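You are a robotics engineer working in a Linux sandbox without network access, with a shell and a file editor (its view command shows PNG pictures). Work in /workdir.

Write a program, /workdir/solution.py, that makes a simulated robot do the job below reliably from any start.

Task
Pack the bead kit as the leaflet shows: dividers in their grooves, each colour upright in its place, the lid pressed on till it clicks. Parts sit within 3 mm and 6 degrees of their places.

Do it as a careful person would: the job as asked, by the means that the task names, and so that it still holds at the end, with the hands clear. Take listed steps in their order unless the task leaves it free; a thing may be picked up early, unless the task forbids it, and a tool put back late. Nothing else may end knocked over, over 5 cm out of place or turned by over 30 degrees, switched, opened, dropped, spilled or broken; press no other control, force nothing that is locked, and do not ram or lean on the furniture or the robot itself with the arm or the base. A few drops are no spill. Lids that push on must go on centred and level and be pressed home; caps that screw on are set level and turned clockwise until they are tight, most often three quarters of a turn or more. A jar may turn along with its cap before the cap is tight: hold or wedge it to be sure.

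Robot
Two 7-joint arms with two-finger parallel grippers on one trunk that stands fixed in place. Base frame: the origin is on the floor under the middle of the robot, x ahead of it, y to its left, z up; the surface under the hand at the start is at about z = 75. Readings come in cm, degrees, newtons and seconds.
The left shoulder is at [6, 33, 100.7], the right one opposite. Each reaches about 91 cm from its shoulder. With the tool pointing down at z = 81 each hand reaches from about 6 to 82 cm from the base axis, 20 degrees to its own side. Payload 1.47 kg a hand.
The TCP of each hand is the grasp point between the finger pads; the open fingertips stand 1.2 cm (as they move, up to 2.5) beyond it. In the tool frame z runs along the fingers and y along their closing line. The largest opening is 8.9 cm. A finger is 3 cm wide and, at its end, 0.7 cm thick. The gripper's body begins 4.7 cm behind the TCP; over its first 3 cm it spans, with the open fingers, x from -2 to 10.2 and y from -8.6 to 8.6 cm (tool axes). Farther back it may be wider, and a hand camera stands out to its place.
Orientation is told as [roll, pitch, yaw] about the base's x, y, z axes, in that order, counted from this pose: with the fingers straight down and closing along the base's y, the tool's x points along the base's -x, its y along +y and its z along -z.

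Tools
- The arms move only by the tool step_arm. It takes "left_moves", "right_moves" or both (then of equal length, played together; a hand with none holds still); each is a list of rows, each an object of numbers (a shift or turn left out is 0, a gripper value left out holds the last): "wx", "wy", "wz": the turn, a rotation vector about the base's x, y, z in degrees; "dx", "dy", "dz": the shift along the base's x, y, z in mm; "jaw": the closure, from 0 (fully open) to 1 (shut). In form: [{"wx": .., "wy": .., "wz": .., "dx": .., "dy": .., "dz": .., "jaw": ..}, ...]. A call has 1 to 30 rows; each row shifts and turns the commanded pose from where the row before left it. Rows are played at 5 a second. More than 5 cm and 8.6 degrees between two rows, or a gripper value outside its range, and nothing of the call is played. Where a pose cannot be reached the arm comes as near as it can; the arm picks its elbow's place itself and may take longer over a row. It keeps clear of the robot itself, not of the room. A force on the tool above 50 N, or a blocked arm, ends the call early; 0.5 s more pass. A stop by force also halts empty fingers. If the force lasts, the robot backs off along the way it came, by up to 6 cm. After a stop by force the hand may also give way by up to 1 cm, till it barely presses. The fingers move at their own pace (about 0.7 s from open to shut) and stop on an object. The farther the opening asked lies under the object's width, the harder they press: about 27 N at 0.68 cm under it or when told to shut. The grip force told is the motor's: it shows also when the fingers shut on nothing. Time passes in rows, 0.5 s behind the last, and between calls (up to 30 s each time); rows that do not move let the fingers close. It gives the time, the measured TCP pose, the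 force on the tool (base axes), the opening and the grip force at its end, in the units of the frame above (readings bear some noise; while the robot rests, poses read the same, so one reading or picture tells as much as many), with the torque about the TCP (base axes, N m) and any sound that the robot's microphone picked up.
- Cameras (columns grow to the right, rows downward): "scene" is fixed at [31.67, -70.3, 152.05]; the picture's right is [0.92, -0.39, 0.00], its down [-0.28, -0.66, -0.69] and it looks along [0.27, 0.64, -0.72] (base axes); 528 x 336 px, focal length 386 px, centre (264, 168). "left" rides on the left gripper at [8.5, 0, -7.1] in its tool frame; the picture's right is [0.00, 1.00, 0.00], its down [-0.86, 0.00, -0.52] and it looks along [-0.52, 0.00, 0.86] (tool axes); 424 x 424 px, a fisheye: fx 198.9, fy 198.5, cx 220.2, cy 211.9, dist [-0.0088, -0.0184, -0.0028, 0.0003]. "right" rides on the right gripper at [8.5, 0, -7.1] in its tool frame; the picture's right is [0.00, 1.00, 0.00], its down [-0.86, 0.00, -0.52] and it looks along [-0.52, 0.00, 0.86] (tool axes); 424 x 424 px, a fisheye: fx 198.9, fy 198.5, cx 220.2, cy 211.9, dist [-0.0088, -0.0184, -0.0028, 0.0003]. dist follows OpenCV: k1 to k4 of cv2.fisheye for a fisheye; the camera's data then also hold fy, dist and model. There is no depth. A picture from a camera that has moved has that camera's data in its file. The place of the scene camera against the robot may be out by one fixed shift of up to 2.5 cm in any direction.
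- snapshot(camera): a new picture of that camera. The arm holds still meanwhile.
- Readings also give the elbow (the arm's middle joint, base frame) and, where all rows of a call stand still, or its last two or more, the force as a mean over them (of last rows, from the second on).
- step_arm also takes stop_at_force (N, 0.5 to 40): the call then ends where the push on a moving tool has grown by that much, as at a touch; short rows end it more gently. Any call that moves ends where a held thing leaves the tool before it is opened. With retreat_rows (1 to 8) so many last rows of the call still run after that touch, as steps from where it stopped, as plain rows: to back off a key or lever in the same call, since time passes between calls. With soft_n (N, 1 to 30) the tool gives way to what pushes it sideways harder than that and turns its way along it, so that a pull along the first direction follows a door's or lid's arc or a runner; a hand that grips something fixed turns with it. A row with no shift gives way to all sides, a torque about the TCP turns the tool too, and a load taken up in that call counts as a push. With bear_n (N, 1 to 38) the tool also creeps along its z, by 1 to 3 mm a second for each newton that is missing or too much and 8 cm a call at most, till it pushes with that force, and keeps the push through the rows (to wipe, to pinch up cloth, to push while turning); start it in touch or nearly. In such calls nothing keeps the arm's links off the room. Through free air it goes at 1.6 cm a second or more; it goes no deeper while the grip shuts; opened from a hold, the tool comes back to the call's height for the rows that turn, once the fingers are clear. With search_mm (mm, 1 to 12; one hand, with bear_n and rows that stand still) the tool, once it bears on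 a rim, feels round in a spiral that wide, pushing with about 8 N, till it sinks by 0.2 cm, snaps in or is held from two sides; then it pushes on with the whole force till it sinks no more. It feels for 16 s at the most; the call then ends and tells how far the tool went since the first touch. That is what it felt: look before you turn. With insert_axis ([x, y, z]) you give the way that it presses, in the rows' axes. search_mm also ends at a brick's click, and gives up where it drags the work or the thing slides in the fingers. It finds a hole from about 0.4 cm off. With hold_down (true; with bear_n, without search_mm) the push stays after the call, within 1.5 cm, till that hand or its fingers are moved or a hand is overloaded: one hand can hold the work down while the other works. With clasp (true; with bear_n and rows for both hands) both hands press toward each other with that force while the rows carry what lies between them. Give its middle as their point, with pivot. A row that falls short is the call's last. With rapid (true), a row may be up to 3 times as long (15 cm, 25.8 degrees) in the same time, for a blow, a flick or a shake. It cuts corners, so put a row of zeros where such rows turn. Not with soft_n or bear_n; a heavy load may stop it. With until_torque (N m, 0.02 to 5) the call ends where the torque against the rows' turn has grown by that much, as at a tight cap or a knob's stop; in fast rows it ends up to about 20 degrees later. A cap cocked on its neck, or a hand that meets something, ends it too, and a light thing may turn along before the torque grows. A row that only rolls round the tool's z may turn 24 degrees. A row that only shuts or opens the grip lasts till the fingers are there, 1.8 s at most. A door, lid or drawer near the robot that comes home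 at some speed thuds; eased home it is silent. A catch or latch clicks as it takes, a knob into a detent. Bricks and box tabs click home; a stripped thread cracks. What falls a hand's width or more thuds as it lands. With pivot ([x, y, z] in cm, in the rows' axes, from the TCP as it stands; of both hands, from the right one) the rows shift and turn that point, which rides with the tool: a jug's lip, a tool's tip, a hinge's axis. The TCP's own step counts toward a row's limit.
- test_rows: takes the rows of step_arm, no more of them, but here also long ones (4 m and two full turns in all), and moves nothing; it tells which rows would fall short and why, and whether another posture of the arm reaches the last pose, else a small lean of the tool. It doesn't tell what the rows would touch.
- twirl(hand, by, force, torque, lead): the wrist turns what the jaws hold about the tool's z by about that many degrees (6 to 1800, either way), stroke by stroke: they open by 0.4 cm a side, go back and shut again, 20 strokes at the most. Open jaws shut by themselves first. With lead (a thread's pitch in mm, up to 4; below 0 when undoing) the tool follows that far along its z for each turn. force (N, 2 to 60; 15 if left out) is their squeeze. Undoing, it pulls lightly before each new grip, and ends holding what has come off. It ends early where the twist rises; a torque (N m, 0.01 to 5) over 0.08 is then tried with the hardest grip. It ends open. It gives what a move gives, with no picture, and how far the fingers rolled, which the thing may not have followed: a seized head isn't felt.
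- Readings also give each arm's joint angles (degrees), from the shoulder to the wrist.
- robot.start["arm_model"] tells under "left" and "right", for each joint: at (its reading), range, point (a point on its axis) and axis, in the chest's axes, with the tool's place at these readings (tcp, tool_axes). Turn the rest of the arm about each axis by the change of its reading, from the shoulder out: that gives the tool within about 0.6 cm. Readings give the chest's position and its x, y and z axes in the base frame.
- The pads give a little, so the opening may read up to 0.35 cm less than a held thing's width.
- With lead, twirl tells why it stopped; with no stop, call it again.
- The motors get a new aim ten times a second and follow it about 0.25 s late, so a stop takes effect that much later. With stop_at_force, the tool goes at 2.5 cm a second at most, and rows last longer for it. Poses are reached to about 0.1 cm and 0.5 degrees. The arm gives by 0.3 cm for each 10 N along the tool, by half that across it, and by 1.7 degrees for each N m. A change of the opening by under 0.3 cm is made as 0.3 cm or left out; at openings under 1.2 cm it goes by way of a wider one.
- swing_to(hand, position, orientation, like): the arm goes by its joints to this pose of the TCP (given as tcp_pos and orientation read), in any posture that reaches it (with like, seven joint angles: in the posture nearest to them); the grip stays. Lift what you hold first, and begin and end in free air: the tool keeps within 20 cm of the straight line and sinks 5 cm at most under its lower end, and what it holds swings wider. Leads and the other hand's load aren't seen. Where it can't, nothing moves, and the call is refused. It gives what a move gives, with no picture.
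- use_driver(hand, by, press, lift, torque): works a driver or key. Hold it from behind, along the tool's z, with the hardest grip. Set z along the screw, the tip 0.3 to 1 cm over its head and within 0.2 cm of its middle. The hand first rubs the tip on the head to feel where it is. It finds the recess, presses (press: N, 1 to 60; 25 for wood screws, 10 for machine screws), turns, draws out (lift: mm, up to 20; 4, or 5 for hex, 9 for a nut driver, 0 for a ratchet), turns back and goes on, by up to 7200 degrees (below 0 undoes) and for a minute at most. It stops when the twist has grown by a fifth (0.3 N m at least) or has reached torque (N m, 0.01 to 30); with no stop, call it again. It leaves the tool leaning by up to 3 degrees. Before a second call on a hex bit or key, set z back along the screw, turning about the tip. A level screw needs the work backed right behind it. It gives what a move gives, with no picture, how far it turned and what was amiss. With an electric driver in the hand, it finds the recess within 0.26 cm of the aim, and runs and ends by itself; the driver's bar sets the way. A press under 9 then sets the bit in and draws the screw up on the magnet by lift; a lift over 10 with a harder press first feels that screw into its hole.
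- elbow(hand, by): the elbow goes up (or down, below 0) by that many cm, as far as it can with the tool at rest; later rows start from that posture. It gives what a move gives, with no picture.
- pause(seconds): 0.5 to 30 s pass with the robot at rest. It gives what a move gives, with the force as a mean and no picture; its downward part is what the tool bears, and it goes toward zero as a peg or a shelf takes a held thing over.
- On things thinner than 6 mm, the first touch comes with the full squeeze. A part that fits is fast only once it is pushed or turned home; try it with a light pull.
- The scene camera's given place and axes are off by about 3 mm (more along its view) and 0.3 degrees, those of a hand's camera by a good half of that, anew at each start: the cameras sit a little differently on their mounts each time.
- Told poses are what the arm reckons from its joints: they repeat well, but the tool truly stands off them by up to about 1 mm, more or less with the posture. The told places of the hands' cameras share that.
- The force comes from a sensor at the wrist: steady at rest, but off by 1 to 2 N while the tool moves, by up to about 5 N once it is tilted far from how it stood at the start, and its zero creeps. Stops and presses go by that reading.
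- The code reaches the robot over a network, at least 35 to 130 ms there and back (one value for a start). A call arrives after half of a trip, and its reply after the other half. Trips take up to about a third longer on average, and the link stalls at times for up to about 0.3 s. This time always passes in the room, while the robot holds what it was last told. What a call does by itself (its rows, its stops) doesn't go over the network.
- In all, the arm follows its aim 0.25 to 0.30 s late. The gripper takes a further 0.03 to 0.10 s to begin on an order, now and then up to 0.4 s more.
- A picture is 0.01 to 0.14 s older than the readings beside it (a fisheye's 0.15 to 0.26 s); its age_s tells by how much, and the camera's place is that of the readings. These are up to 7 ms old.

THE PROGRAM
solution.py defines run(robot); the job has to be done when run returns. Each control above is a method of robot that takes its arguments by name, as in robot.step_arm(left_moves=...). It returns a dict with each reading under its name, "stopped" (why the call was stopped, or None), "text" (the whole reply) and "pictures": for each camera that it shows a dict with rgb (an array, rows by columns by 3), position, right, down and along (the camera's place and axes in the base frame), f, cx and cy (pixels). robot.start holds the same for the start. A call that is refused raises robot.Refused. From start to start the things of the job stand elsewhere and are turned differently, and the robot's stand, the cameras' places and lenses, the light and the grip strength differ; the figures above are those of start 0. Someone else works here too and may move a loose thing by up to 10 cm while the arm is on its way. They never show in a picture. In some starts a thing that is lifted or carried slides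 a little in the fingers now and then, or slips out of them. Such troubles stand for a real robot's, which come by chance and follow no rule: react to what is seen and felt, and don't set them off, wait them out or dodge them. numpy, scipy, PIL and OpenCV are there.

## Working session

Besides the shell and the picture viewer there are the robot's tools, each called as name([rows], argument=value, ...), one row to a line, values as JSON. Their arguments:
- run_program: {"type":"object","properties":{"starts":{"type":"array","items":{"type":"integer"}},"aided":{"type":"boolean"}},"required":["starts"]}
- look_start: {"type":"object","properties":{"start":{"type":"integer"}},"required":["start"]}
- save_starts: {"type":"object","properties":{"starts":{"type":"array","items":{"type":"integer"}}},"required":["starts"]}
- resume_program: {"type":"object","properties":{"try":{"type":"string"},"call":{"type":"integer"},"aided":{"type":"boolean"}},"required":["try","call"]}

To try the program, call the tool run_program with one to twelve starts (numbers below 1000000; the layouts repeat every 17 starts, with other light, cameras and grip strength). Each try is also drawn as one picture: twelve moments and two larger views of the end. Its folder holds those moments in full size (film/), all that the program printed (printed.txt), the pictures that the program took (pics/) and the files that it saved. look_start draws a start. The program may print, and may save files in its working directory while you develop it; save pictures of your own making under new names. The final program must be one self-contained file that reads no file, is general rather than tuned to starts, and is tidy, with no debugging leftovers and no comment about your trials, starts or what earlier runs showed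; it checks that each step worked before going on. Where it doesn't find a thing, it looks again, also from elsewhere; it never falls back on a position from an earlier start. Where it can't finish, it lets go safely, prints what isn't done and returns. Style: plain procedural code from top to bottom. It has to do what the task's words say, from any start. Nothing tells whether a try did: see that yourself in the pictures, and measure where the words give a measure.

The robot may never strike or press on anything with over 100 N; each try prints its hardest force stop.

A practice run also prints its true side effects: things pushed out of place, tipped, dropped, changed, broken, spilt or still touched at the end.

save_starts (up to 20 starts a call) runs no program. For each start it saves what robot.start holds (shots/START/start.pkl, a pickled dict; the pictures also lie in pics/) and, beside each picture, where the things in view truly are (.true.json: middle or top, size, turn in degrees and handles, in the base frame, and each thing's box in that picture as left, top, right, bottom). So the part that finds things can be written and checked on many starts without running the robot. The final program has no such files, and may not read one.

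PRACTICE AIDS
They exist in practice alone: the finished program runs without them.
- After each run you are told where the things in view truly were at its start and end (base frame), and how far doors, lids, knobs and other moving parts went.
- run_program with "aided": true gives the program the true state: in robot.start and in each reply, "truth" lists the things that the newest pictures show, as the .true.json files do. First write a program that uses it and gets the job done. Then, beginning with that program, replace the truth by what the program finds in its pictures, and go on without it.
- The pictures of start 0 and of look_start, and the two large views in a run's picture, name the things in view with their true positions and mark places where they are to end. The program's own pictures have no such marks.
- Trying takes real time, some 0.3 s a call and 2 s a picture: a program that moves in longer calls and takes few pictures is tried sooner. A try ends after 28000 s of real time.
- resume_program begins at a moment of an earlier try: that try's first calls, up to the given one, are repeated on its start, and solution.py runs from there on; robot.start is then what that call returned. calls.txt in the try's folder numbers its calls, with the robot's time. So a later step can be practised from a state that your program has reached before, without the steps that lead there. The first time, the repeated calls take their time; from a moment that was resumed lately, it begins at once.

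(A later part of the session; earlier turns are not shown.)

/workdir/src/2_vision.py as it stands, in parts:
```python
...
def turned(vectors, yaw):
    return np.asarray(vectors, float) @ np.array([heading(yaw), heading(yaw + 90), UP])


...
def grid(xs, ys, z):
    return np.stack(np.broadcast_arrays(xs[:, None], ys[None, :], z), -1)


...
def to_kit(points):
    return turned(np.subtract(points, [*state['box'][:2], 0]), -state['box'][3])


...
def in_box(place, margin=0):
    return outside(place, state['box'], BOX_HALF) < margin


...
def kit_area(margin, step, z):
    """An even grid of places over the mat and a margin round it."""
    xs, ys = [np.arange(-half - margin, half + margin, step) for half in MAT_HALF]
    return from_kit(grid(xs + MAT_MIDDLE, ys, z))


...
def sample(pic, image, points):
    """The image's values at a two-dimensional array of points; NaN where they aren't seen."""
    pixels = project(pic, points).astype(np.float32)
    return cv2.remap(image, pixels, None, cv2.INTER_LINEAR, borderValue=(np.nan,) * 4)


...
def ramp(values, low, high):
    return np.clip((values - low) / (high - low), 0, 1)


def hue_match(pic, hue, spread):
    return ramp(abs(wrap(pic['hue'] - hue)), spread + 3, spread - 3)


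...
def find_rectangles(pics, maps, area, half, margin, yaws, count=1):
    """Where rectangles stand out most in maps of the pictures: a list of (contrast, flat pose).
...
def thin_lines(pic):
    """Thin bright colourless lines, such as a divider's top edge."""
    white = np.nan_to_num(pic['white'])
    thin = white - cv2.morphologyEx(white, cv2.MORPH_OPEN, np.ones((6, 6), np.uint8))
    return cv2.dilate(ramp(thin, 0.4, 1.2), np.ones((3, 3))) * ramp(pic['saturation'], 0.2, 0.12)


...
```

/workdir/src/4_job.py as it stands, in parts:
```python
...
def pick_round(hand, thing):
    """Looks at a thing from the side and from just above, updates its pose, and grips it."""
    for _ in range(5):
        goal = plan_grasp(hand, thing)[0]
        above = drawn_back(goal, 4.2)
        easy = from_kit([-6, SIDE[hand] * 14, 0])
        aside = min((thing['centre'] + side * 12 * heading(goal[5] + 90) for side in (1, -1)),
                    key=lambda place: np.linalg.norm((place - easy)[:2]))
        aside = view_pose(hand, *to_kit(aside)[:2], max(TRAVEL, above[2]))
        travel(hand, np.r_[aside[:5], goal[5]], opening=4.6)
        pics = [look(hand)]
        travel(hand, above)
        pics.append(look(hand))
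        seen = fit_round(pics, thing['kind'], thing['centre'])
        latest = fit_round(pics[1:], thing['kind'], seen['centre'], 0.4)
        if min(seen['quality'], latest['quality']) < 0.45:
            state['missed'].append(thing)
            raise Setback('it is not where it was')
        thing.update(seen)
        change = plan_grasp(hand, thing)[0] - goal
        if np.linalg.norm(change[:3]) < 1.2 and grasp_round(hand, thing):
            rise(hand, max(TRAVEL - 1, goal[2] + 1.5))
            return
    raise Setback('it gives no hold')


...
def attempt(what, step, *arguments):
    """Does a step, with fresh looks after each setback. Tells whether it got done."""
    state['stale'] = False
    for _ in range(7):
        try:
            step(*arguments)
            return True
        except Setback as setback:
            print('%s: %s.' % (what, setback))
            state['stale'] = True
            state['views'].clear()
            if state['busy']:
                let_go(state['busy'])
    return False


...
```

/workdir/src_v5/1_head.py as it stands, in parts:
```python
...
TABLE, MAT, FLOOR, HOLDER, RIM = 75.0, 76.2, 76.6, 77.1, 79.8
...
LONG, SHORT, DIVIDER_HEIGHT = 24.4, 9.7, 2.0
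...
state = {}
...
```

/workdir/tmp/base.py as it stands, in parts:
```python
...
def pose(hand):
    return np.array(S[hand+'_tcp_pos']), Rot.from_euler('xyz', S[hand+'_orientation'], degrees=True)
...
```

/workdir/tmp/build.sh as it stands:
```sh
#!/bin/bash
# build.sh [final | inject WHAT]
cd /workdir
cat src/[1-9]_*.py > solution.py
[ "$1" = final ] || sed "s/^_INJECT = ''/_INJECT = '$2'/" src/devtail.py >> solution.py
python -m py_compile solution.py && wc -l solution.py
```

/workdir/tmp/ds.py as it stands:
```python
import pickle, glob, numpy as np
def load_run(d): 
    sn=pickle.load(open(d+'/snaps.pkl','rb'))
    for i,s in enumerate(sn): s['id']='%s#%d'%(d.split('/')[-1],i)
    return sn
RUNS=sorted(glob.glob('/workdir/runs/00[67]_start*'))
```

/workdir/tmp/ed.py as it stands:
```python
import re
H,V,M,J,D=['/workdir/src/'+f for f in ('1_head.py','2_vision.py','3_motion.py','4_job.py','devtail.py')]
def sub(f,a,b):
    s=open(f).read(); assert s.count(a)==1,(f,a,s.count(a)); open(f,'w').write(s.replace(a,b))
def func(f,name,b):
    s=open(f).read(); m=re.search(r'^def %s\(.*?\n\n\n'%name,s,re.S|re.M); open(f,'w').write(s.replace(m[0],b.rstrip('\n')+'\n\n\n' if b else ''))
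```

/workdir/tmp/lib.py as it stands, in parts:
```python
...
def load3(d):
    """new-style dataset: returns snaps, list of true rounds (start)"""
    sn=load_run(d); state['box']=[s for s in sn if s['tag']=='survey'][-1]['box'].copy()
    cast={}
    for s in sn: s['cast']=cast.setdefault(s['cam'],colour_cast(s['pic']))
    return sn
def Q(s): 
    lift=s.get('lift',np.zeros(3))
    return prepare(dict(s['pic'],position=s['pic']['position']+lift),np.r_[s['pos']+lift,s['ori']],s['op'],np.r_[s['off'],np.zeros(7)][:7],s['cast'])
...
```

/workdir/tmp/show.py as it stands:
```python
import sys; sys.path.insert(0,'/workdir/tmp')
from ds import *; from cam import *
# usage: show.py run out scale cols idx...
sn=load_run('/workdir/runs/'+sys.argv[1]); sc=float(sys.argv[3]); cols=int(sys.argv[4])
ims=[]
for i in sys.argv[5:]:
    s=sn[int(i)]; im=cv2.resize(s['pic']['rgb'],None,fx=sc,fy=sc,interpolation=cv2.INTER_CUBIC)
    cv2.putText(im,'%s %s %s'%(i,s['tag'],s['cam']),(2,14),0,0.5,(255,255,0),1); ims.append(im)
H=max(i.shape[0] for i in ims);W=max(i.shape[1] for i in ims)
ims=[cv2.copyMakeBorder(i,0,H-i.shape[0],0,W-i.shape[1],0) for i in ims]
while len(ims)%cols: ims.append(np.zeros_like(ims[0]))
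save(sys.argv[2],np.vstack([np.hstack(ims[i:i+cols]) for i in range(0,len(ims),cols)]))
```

```bash
cd /workdir; awk '/>> put_divider \(1/{n++} n>=1' runs/045_start85/log.txt | cut -c1-170 | awk '/SETBACK in put_divider/{n++} n<1' | head -90
```

```text
>> put_divider (1)
  = find_dividers  -> ([67.15  8.44 78.2  89.65], [ 50.16 -22.35  78.2   89.65], [67.18 12.49 78.2  89.65], [67.05 16.39 78.2  89.65], [67.08 20.44 78.2  89.65]) 
>> pick_divider ([67.15  8.44 78.2  89.65], 9.70, [64.08 -2.49 78.6  89.65])
  = plan_divider ([67.15  8.44 78.2 ], 179.65, [64.08 -2.49 78.6 ]) -> (left, -0.35, 0, 0.00) 
   140 r [63.95, -19.68, 87.98] [-0.2, -0.2, -0.1] F [-0.1, -0.3, -0.1] op 0.0 ey -33.3 j3 25.6 j7 -157.4   
   142 r [57.87, -34.97, 93.95] [0.2, 0.1, -60.0] F [-0.5, -0.4, 0.4] op 0.0 ey -34.72 j3 15.6 j7 -119.9   
   144 l [67.13, 8.3, 85.03] [0.1, 0.1, -0.3] F [0.1, -0.6, -0.2] op 1.8 ey 23.9 j3 0.1 j7 -158.3   
   146 l [67.08, 8.33, 83.16] [0.0, 0.1, -0.3] F [0.2, -0.6, -0.2] op 1.8 ey 23.9 j3 0.3 j7 -158.1   
  snap 24 left
  = fit_outline  -> ([67.05  8.51 78.2  89.93], 1.00) 
   147 l [67.09, 8.49, 82.0] [0.0, 0.1, -0.3] F [-0.1, -0.7, -0.1] op 1.8 ey 23.9 j3 0.4 j7 -158.2   
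   148 l [67.02, 8.56, 81.61] [-0.2, -0.4, 0.3] F [0.3, -0.4, -0.3] op 1.8 ey 23.91 j3 0.4 j7 -157.8   
   149 l [67.02, 8.44, 81.21] [0.0, 0.1, -0.2] F [-0.1, -0.5, 0.0] op 1.8 ey 23.8 j3 0.5 j7 -158.1   
   150 l [67.1, 8.44, 79.68] [0.0, 0.1, -0.2] F [0.3, -0.1, -0.1] op 1.8 ey 23.68 j3 0.7 j7 -158.0   
   152 l [67.11, 8.48, 79.7] [0.0, 0.1, -0.2] F [-0.1, -0.2, -0.2] op 0.24 ey 23.68 j3 0.7 j7 -158.1   
   154 l [67.04, 8.52, 85.04] [0.0, 0.1, -0.2] F [0.2, -0.6, 0.4] op 0.24 ey 24.21 j3 1.3 j7 -157.9   
   156 l [64.17, -2.45, 85.03] [0.3, -0.1, -0.7] F [-0.1, -0.5, -0.1] op 0.24 ey 19.9 j3 3.2 j7 -147.9   
  snap 25 left
     TRUTH short divider [64.1, -2.4, 82.5] -1.0 1
  = fit_outline  -> ([63.98 -9.9  79.8  -0.02], 1.00) 
  = fit_outline  -> ([64.04 -2.55 78.6  -0.02], 0.95) 
>> feel_in (left, [64.08 -2.55 80.12  0.    0.   -0.02], 3.60, 1.50)
   157 l [64.03, -2.56, 84.61] [-0.2, 0.1, -0.2] F [0.1, -0.6, 0.0] op 0.24 ey 20.02 j3 3.4 j7 -147.5   
   158 l [64.17, -2.6, 84.16] [0.4, -0.1, 0.3] F [0.2, -1.0, 0.1] op 0.24 ey 19.79 j3 3.1 j7 -146.8   
   159 l [64.03, -2.52, 83.81] [-0.1, 0.2, -0.2] F [-0.3, -0.6, -0.2] op 0.24 ey 20.0 j3 3.5 j7 -147.5   
   162 l [64.0, -2.52, 81.07] [-0.1, 0.2, -0.2] F [0.2, -0.6, 0.5] op 0.24 ey 19.41 j3 1.4 j7 -148.2  TOUCH 
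   163 l [63.99, -2.54, 81.14] [-0.1, 0.2, -0.2] F [0.4, -1.0, 1.5] op 1.48 ey 19.41 j3 1.4 j7 -148.2   
>> divider_is_home (1)
   165 l [64.03, -2.51, 87.96] [-0.1, 0.2, -0.2] F [-0.1, -0.6, -0.1] op 1.48 ey 19.98 j3 2.2 j7 -148.1   
   168 l [57.97, 34.99, 93.93] [-0.3, 0.1, 60.0] F [-0.3, -0.4, 0.0] op 1.48 ey 32.09 j3 -15.4 j7 -124.8   
   171 r [63.91, -2.51, 85.92] [0.2, 0.3, -0.1] F [-0.2, -0.7, 0.5] op 5.52 ey -26.5 j3 27.4 j7 -141.5   
  snap 26 right
     TRUTH long divider [63.9, -9.8, 77.6] -90.0 0
     TRUTH short divider [63.9, -2.5, 77.6] 0.0 0
  = fit_outline  -> ([63.87 -9.88 79.8  -0.41], 1.00) 
  = fit_outline  -> ([63.92 -2.48 78.6  89.48], 0.89) 
   175 r [61.41, -2.55, 85.0] [0.1, 0.2, -90.5] F [-0.2, -0.6, 0.4] op 0.0 ey -24.41 j3 12.1 j7 -55.9   
   176 r [61.39, -2.59, 83.55] [0.1, 0.2, -90.4] F [-0.2, -0.5, 0.4] op 0.0 ey -24.3 j3 12.0 j7 -55.8   
   178 r [61.41, -2.59, 81.05] [0.1, 0.2, -90.4] F [-0.4, -0.7, 1.2] op 0.0 ey -24.11 j3 11.7 j7 -55.5  TOUCH 
   180 r [61.45, -2.56, 85.05] [0.2, 0.3, -90.4] F [-0.1, -0.2, 0.3] op 0.0 ey -24.5 j3 12.4 j7 -55.9   
   181 r [66.34, -2.45, 84.88] [0.3, 0.0, -90.4] F [-0.1, -0.6, 0.4] op 0.0 ey -23.2 j3 11.3 j7 -58.2   
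   182 r [66.36, -2.55, 83.53] [0.4, 0.0, -90.4] F [0.0, -0.7, 0.5] op 0.0 ey -23.2 j3 11.2 j7 -58.2   
   185 r [66.36, -2.48, 81.06] [0.3, 0.0, -90.4] F [-0.1, -0.7, 1.2] op 0.0 ey -23.09 j3 11.0 j7 -57.9  TOUCH 
>> put_divider (2)
  = find_dividers  -> ([67.15  8.4  78.2  89.59], [ 50.13 -22.38  78.2   89.59], [67.03 12.45 78.2  89.59], [67.06 16.5  78.2  89.59], [67.09 20.4  78.2  89.59]) 
>> pick_divider ([ 50.13 -22.38  78.2   89.59], 9.70, [63.89 -7.43 78.6  89.59])
  = plan_divider ([ 50.13 -22.38  78.2 ], 179.59, [63.89 -7.43 78.6 ]) -> (right, -0.41, 0, 0.00) 
   186 r [66.33, -2.53, 84.93] [0.4, 0.0, -90.4] F [0.0, -0.6, 0.1] op 0.0 ey -23.3 j3 11.5 j7 -58.2   
   189 r [50.14, -22.42, 84.99] [0.0, -0.4, -0.6] F [0.0, -0.4, 0.5] op 1.8 ey -32.69 j3 28.5 j7 -162.0   
   190 r [50.09, -22.48, 83.13] [-0.1, -0.3, -0.6] F [0.1, -0.6, 0.7] op 1.8 ey -32.99 j3 27.9 j7 -160.6   
  snap 27 right
  = fit_outline  -> ([ 50.95 -22.7   78.2   89.22], 0.93) 
   192 r [50.15, -22.39, 84.94] [0.0, -0.3, -0.6] F [-0.1, -0.4, 0.6] op 1.8 ey -32.69 j3 28.4 j7 -161.9   
   192 r [50.98, -22.79, 84.94] [0.0, -0.3, -0.6] F [-0.2, -0.3, 0.5] op 1.8 ey -32.91 j3 27.9 j7 -162.0   
   194 r [50.92, -22.7, 83.12] [0.0, -0.3, -0.6] F [0.0, -0.3, 0.7] op 1.8 ey -33.2 j3 27.4 j7 -160.6   
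  snap 28 right
  = fit_outline  -> ([ 50.94 -22.72  78.2   89.29], 0.93) 
   195 r [50.98, -22.76, 81.97] [0.2, 0.1, -1.1] F [0.2, -0.4, 0.8] op 1.8 ey -33.41 j3 27.0 j7 -159.7   
   196 r [50.92, -22.7, 81.54] [-0.3, 0.3, -0.6] F [0.2, -0.4, 0.6] op 1.8 ey -33.41 j3 26.7 j7 -159.2   
   197 r [50.93, -22.72, 81.14] [0.0, -0.3, -0.6] F [0.2, -0.4, 0.6] op 1.8 ey -33.4 j3 26.6 j7 -159.1   
   198 r [50.97, -22.75, 80.24] [0.0, -0.3, -0.6] F [-0.3, -0.9, 1.4] op 1.8 ey -33.59 j3 26.1 j7 -158.3  TOUCH 
   200 r [50.96, -22.75, 80.24] [0.0, -0.3, -0.6] F [0.1, -0.2, 0.6] op 0.0 ey -33.59 j3 26.1 j7 -158.3   
!! SETBACK in pick_divider the fingers missed it
```

```bash
cd /workdir; python tmp/show.py 045_start85 tmp/a.png 1.0 3 16 17 18 19 20 28
```

```text
(no output)
```

View /workdir/tmp/a.png

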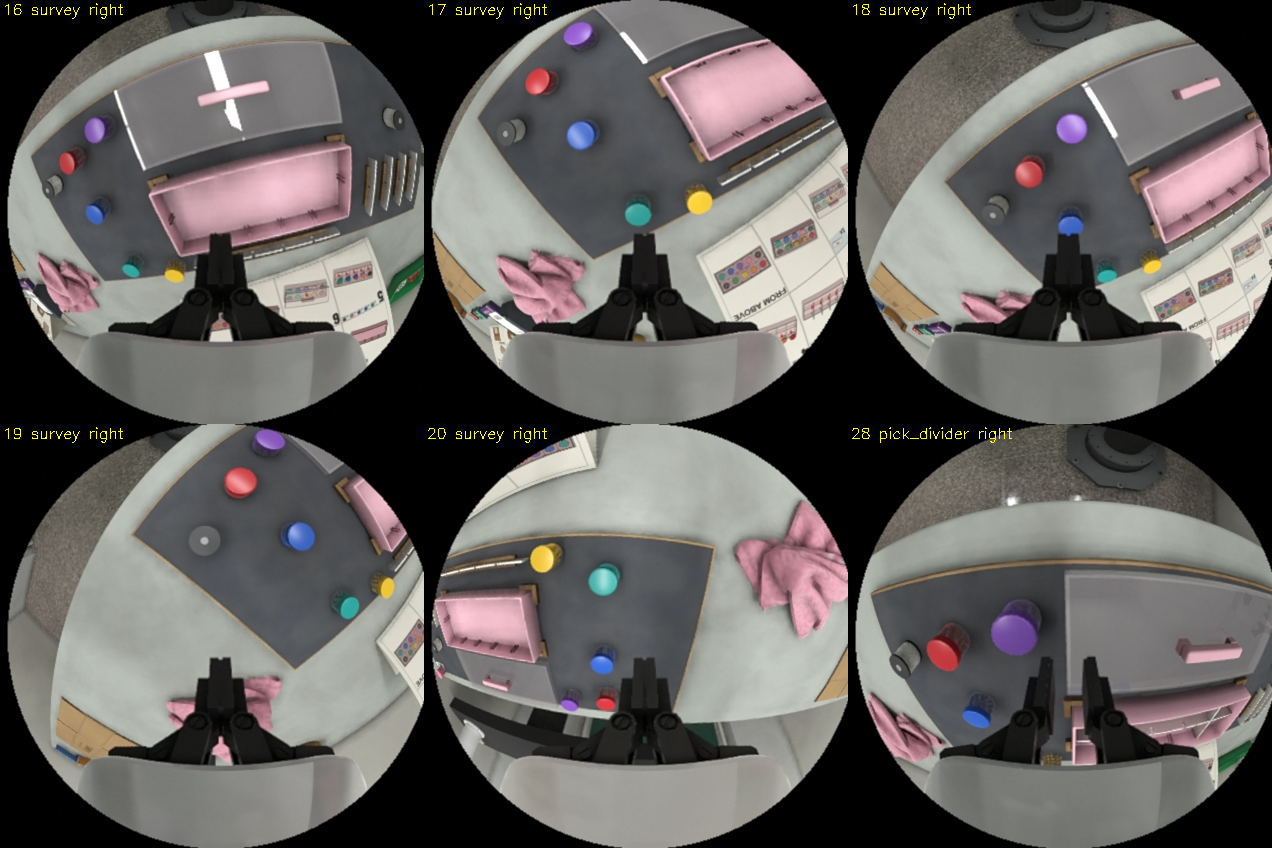

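```bash
cd /workdir/tmp; cat > t71.py <<'X'
from lib import *
from multiprocessing import Pool
np.set_printoptions(suppress=True, linewidth=200, precision=2)
def wood(pic): return hue_match(pic, 33, 15) * ramp(pic['saturation'], 0.25, 0.4)
def one(d):
    try: sn=load3(d)
    except Exception as e: return []
    first=[]
    for s in sn:
        if s['tag']=='survey': first.append(s)
        elif s['tag']!='calibrate' and first: break
    if len(first)<10 or len(first[0]['off'])<7: return []
    state['box']=first[-1]['box'].copy(); pics=[Q(s) for s in first[:10]]; out=[]
    X,Y=state['box'][:2]
    for length in (LONG,SHORT):
        yaws = state['box'][3] + (0 if length == LONG else 90) + np.arange(-4, 5, 2)
        found=find_rectangles(pics,[thin_lines(p) for p in pics],kit_area(1.5,0.15,MAT+2),(0.3,length/2),1.4,yaws,8)
        T=[(X+9.5,Y)] if length==LONG else [(X+3,Y+18.5+4*k) for k in range(4)]
        for c,p in found:
            if in_box(p[:3],1.5): continue
            true=min(np.linalg.norm(p[:2]-t) for t in T)<1.2
            pts=p[:3]+turned(grid(np.linspace(-0.6,0.6,9),np.linspace(1-length/2,length/2-1,20),-1.3),p[3])
            w=np.array([sample(q,wood(q),pts) for q in pics])
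            out.append((d[-11:],length,true,c,np.nanmean(w),*to_kit(p[:3])[:2]))
    return out
R=sum(Pool(6).map(one,sorted(glob.glob('/workdir/runs/039_*')+glob.glob('/workdir/runs/04[45]_*'))),[])
for L in (LONG,SHORT):
    t=np.array([r[3:5] for r in R if r[2] and r[1]==L]); print(L,'true',len(t),t.min(0),t.mean(0))
    for r in sorted([r for r in R if not r[2] and r[1]==L],key=lambda r:-r[3])[:7]: print('   false',r[0],np.array(r[3:]))
X
python t71.py
```

```text
24.4 true 18 [0.51 0.12] [0.68 0.17]
   false 044_start80 [  0.23   0.07  10.2  -24.45]
   false 044_start80 [  0.21   0.   -18.6   -0.9 ]
   false 045_start82 [  0.2    0.   -17.1   22.65]
   false 044_start80 [ 0.18  0.   10.2  25.65]
   false 039_start68 [  0.17   0.   -18.6   -5.1 ]
   false 044_start77 [ 0.17  0.   10.2  25.8 ]
   false 044_start77 [  0.17   0.   -17.55  23.7 ]
9.7 true 72 [0.67 0.13] [0.79 0.21]
   false 045_start85 [  0.38   0.   -13.8  -12.45]
   false 044_start80 [  0.25   0.   -14.55  33.3 ]
   false 045_start85 [  0.22   0.   -14.7   33.3 ]
   false 039_start68 [  0.21   0.   -13.95 -12.6 ]
   false 039_start68 [  0.21   0.   -13.95  33.45]
   false 039_start73 [ 0.2   0.    4.95 33.15]
   false 044_start80 [ 0.2   0.    6.   33.15]
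```

```bash
cd /workdir/tmp; sed -i 's/c,np.nanmean(w),/c,np.quantile(np.nansum(w,(0,1))\/(np.isfinite(w).sum((0,1))+1),0.3),/' t71.py; python t71.py
```

```text
24.4 true 18 [0.51 0.11] [0.68 0.18]
   false 044_start80 [  0.23   0.    10.2  -24.45]
   false 044_start80 [  0.21   0.   -18.6   -0.9 ]
   false 045_start82 [  0.2    0.   -17.1   22.65]
   false 044_start80 [ 0.18  0.   10.2  25.65]
   false 039_start68 [  0.17   0.   -18.6   -5.1 ]
   false 044_start77 [ 0.17  0.   10.2  25.8 ]
   false 044_start77 [  0.17   0.   -17.55  23.7 ]
9.7 true 72 [0.67 0.13] [0.79 0.22]
   false 045_start85 [  0.38   0.   -13.8  -12.45]
   false 044_start80 [  0.25   0.   -14.55  33.3 ]
   false 045_start85 [  0.22   0.   -14.7   33.3 ]
   false 039_start68 [  0.21   0.   -13.95 -12.6 ]
   false 039_start68 [  0.21   0.   -13.95  33.45]
   false 039_start73 [ 0.2   0.    4.95 33.15]
   false 044_start80 [ 0.2   0.    6.   33.15]
```

```bash
cd /workdir; cat > tmp/p1.py <<'X'
import sys; sys.path.insert(0,'tmp')
from ed import *
func(V,'find_dividers','''def on_rack(pics, pose, length):
    """Tells whether wooden rails run along the foot of a divider; a mere glint has none."""
    rails = grid(np.linspace(-0.6, 0.6, 9), np.linspace(1 - length / 2, length / 2 - 1, 20), -1.3)
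    wood = np.array([sample(pic, hue_match(pic, 33, 15) * ramp(pic['saturation'], 0.25, 0.4),
                            pose[:3] + turned(rails, pose[3])) for pic in pics])
    return np.quantile(np.nansum(wood, (0, 1)) / (np.isfinite(wood).sum((0, 1)) + 1), 0.3) > 0.04


def find_dividers(pics, length):
    """The dividers of this length that stand in their racks, the nearest to the box first."""
    yaws = state['box'][3] + (0 if length == LONG else 90) + np.arange(-4, 5, 2)
    maps, area = [thin_lines(pic) for pic in pics], kit_area(1.5, 0.15, MAT + DIVIDER_HEIGHT)
    found = find_rectangles(pics, maps, area, (0.3, length / 2), 1.4, yaws, 8)
    poses = [pose for contrast, pose in found
             if contrast > 0.3 and not in_box(pose[:3], 1.5) and on_rack(pics, pose, length)]
    return sorted(poses, key=lambda pose: np.linalg.norm(to_kit(pose[:3])[:2]))
''')
X
python tmp/p1.py
cat > tmp/t72.py <<'X'
from lib import *
from multiprocessing import Pool
def one(d):
    sn=load3(d); out=[]; cur={}; 
    groups=[]; prev=None
    for s in sn:
        if s['tag']=='survey':
            if prev!=('survey',s['cam']): cur[s['cam']]=[]
            cur[s['cam']].append(s)
        elif prev and prev[0]=='survey' and s['tag']=='pick_divider': groups.append(sum(cur.values(),[]))
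        prev=(s['tag'],s['cam'])
    for g in groups:
        state['box']=g[-1]['box'].copy(); pics=[Q(s) for s in g]
        out.append(tuple(len(find_dividers(pics,L)) for L in (LONG,SHORT)))
    return d[-2:],out
print(Pool(6).map(one,sorted(glob.glob('/workdir/runs/039_*')+glob.glob('/workdir/runs/04[45]_*'))))
X
cd tmp; python t72.py; cd ..; n=$(grep -n 'cell 4\|SETBACK in put_round it is not' runs/045_start84/log.txt | head -1 | cut -d: -f1); sed -n "$((n-45)),$((n+130))p" runs/045_start84/log.txt | grep -v '^   [0-9]\|snap\|fit_outline\|plan_grasp\|survey' | grep -v 'kind=\(reel\|pink\|purple\|blue\|teal\)' | cut -c1-170
```

```text
[('25', [(1, 4)]), ('38', [(1, 4)]), ('58', [(1, 4)]), ('62', [(1, 4)]), ('68', [(1, 4)]), ('73', [(1, 4)]), ('74', [(1, 4)]), ('75', [(1, 4), (0, 4)]), ('76', [(1, 4)]), ('77', [(1, 4)]), ('78', [(1, 4)]), ('79', [(1, 4), (0, 3), (0, 1)]), ('80', [(1, 4), (0, 4)]), ('81', [(1, 4), (1, 4)]), ('82', [(1, 4)]), ('83', [(1, 4)]), ('84', [(1, 4)]), ('85', [(1, 4), (0, 3), (0, 3), (0, 3), (0, 3), (0, 3), (0, 3)])]
  = fit_top (pic83, green, [56.54 -4.83 78.1 ]) -> ([53.04 -8.33 78.1 ], 0.00) 
  = find_lid  -> [40.84  0.13 77.62  0.  ] 
  = note_rounds ((pic84, pic85, pic86, pic87, pic88, pic89, pic90, pic91, pic92, pic93)) -> None 
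      {kind=green centre=[52.19  4.39 78.1 ] tilt=180 yaw=42.44 gain=4.98 quality=0.87}
>> pick_round (left, {kind=green centre=[52.19  4.39 78.1 ] tilt=180 yaw=42.44 gain=4.98 quality=0.87})
  = fit_round 2 {kind=green centre=[51.94  4.25 78.2 ] tilt=90 yaw=0.90 gain=2.26 quality=0.69}
  = fit_round 1 {kind=green centre=[51.99  4.25 78.2 ] tilt=90 yaw=-3.04 gain=0.68 quality=0.39}
!! SETBACK in pick_round it is not where it was
!! SETBACK in put_round it is not where it was
>> let_go (left)
>> put_round (3)
>> centre_in_cell (3, 0.12)
  = fit_top (pic96, green, [56.48 -4.75 78.1 ]) -> ([52.98 -8.25 78.1 ], 0.00) 
  = find_lid  -> [40.78 -0.06 77.62  0.  ] 
  = note_rounds ((pic97, pic98, pic99, pic100, pic101, pic102, pic103, pic104, pic105, pic106)) -> None 
      {kind=green centre=[52.3   4.16 78.1 ] tilt=180 yaw=15.92 gain=5.63 quality=0.87}
>> pick_round (left, {kind=green centre=[52.3   4.16 78.1 ] tilt=180 yaw=15.92 gain=5.63 quality=0.87})
  = fit_round 2 {kind=green centre=[51.9   4.26 78.2 ] tilt=90 yaw=1.28 gain=1.99 quality=0.64}
  = fit_round 1 {kind=green centre=[51.98  4.3  78.2 ] tilt=90 yaw=-2.10 gain=0.40 quality=0.25}
!! SETBACK in pick_round it is not where it was
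!! SETBACK in put_round it is not where it was
>> let_go (left)
>> put_round (3)
>> centre_in_cell (3, 0.12)
  = fit_top (pic109, green, [56.51 -4.74 78.1 ]) -> ([53.01 -8.24 78.1 ], 0.00) 
  = find_lid  -> [40.8  -0.07 77.62  0.  ] 
  = note_rounds ((pic110, pic111, pic112, pic113, pic114, pic115, pic116, pic117, pic118, pic119)) -> None 
      {kind=green centre=[52.31  4.15 78.1 ] tilt=180 yaw=7.98 gain=5.64 quality=0.70}
>> pick_round (left, {kind=green centre=[52.31  4.15 78.1 ] tilt=180 yaw=7.98 gain=5.64 quality=0.70})
  = fit_round 2 {kind=green centre=[51.88  4.29 78.2 ] tilt=90 yaw=-1.61 gain=2.21 quality=0.68}
  = fit_round 1 {kind=green centre=[51.92  4.27 78.2 ] tilt=90 yaw=-1.53 gain=0.58 quality=0.38}
!! SETBACK in pick_round it is not where it was
!! SETBACK in put_round it is not where it was
>> let_go (left)
>> put_round (3)
>> centre_in_cell (3, 0.12)
  = fit_top (pic122, green, [56.45 -4.77 78.1 ]) -> ([52.95 -8.27 78.1 ], 0.00) 
```

```bash
cd /workdir; cat > tmp/p1.py <<'X'
import sys; sys.path.insert(0,'tmp')
from ed import *
sub(J,"""        if min(seen['quality'], latest['quality']) < 0.45:
""","""        if seen['quality'] < 0.45 or latest['quality'] < (0.15 if in_box(seen['centre']) else 0.45):
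""")
sub(J,"    for _ in range(7):\n        try:","    for _ in range(10):\n        try:")
X
python tmp/p1.py; tmp/build.sh
```

```text
1691 solution.py
```

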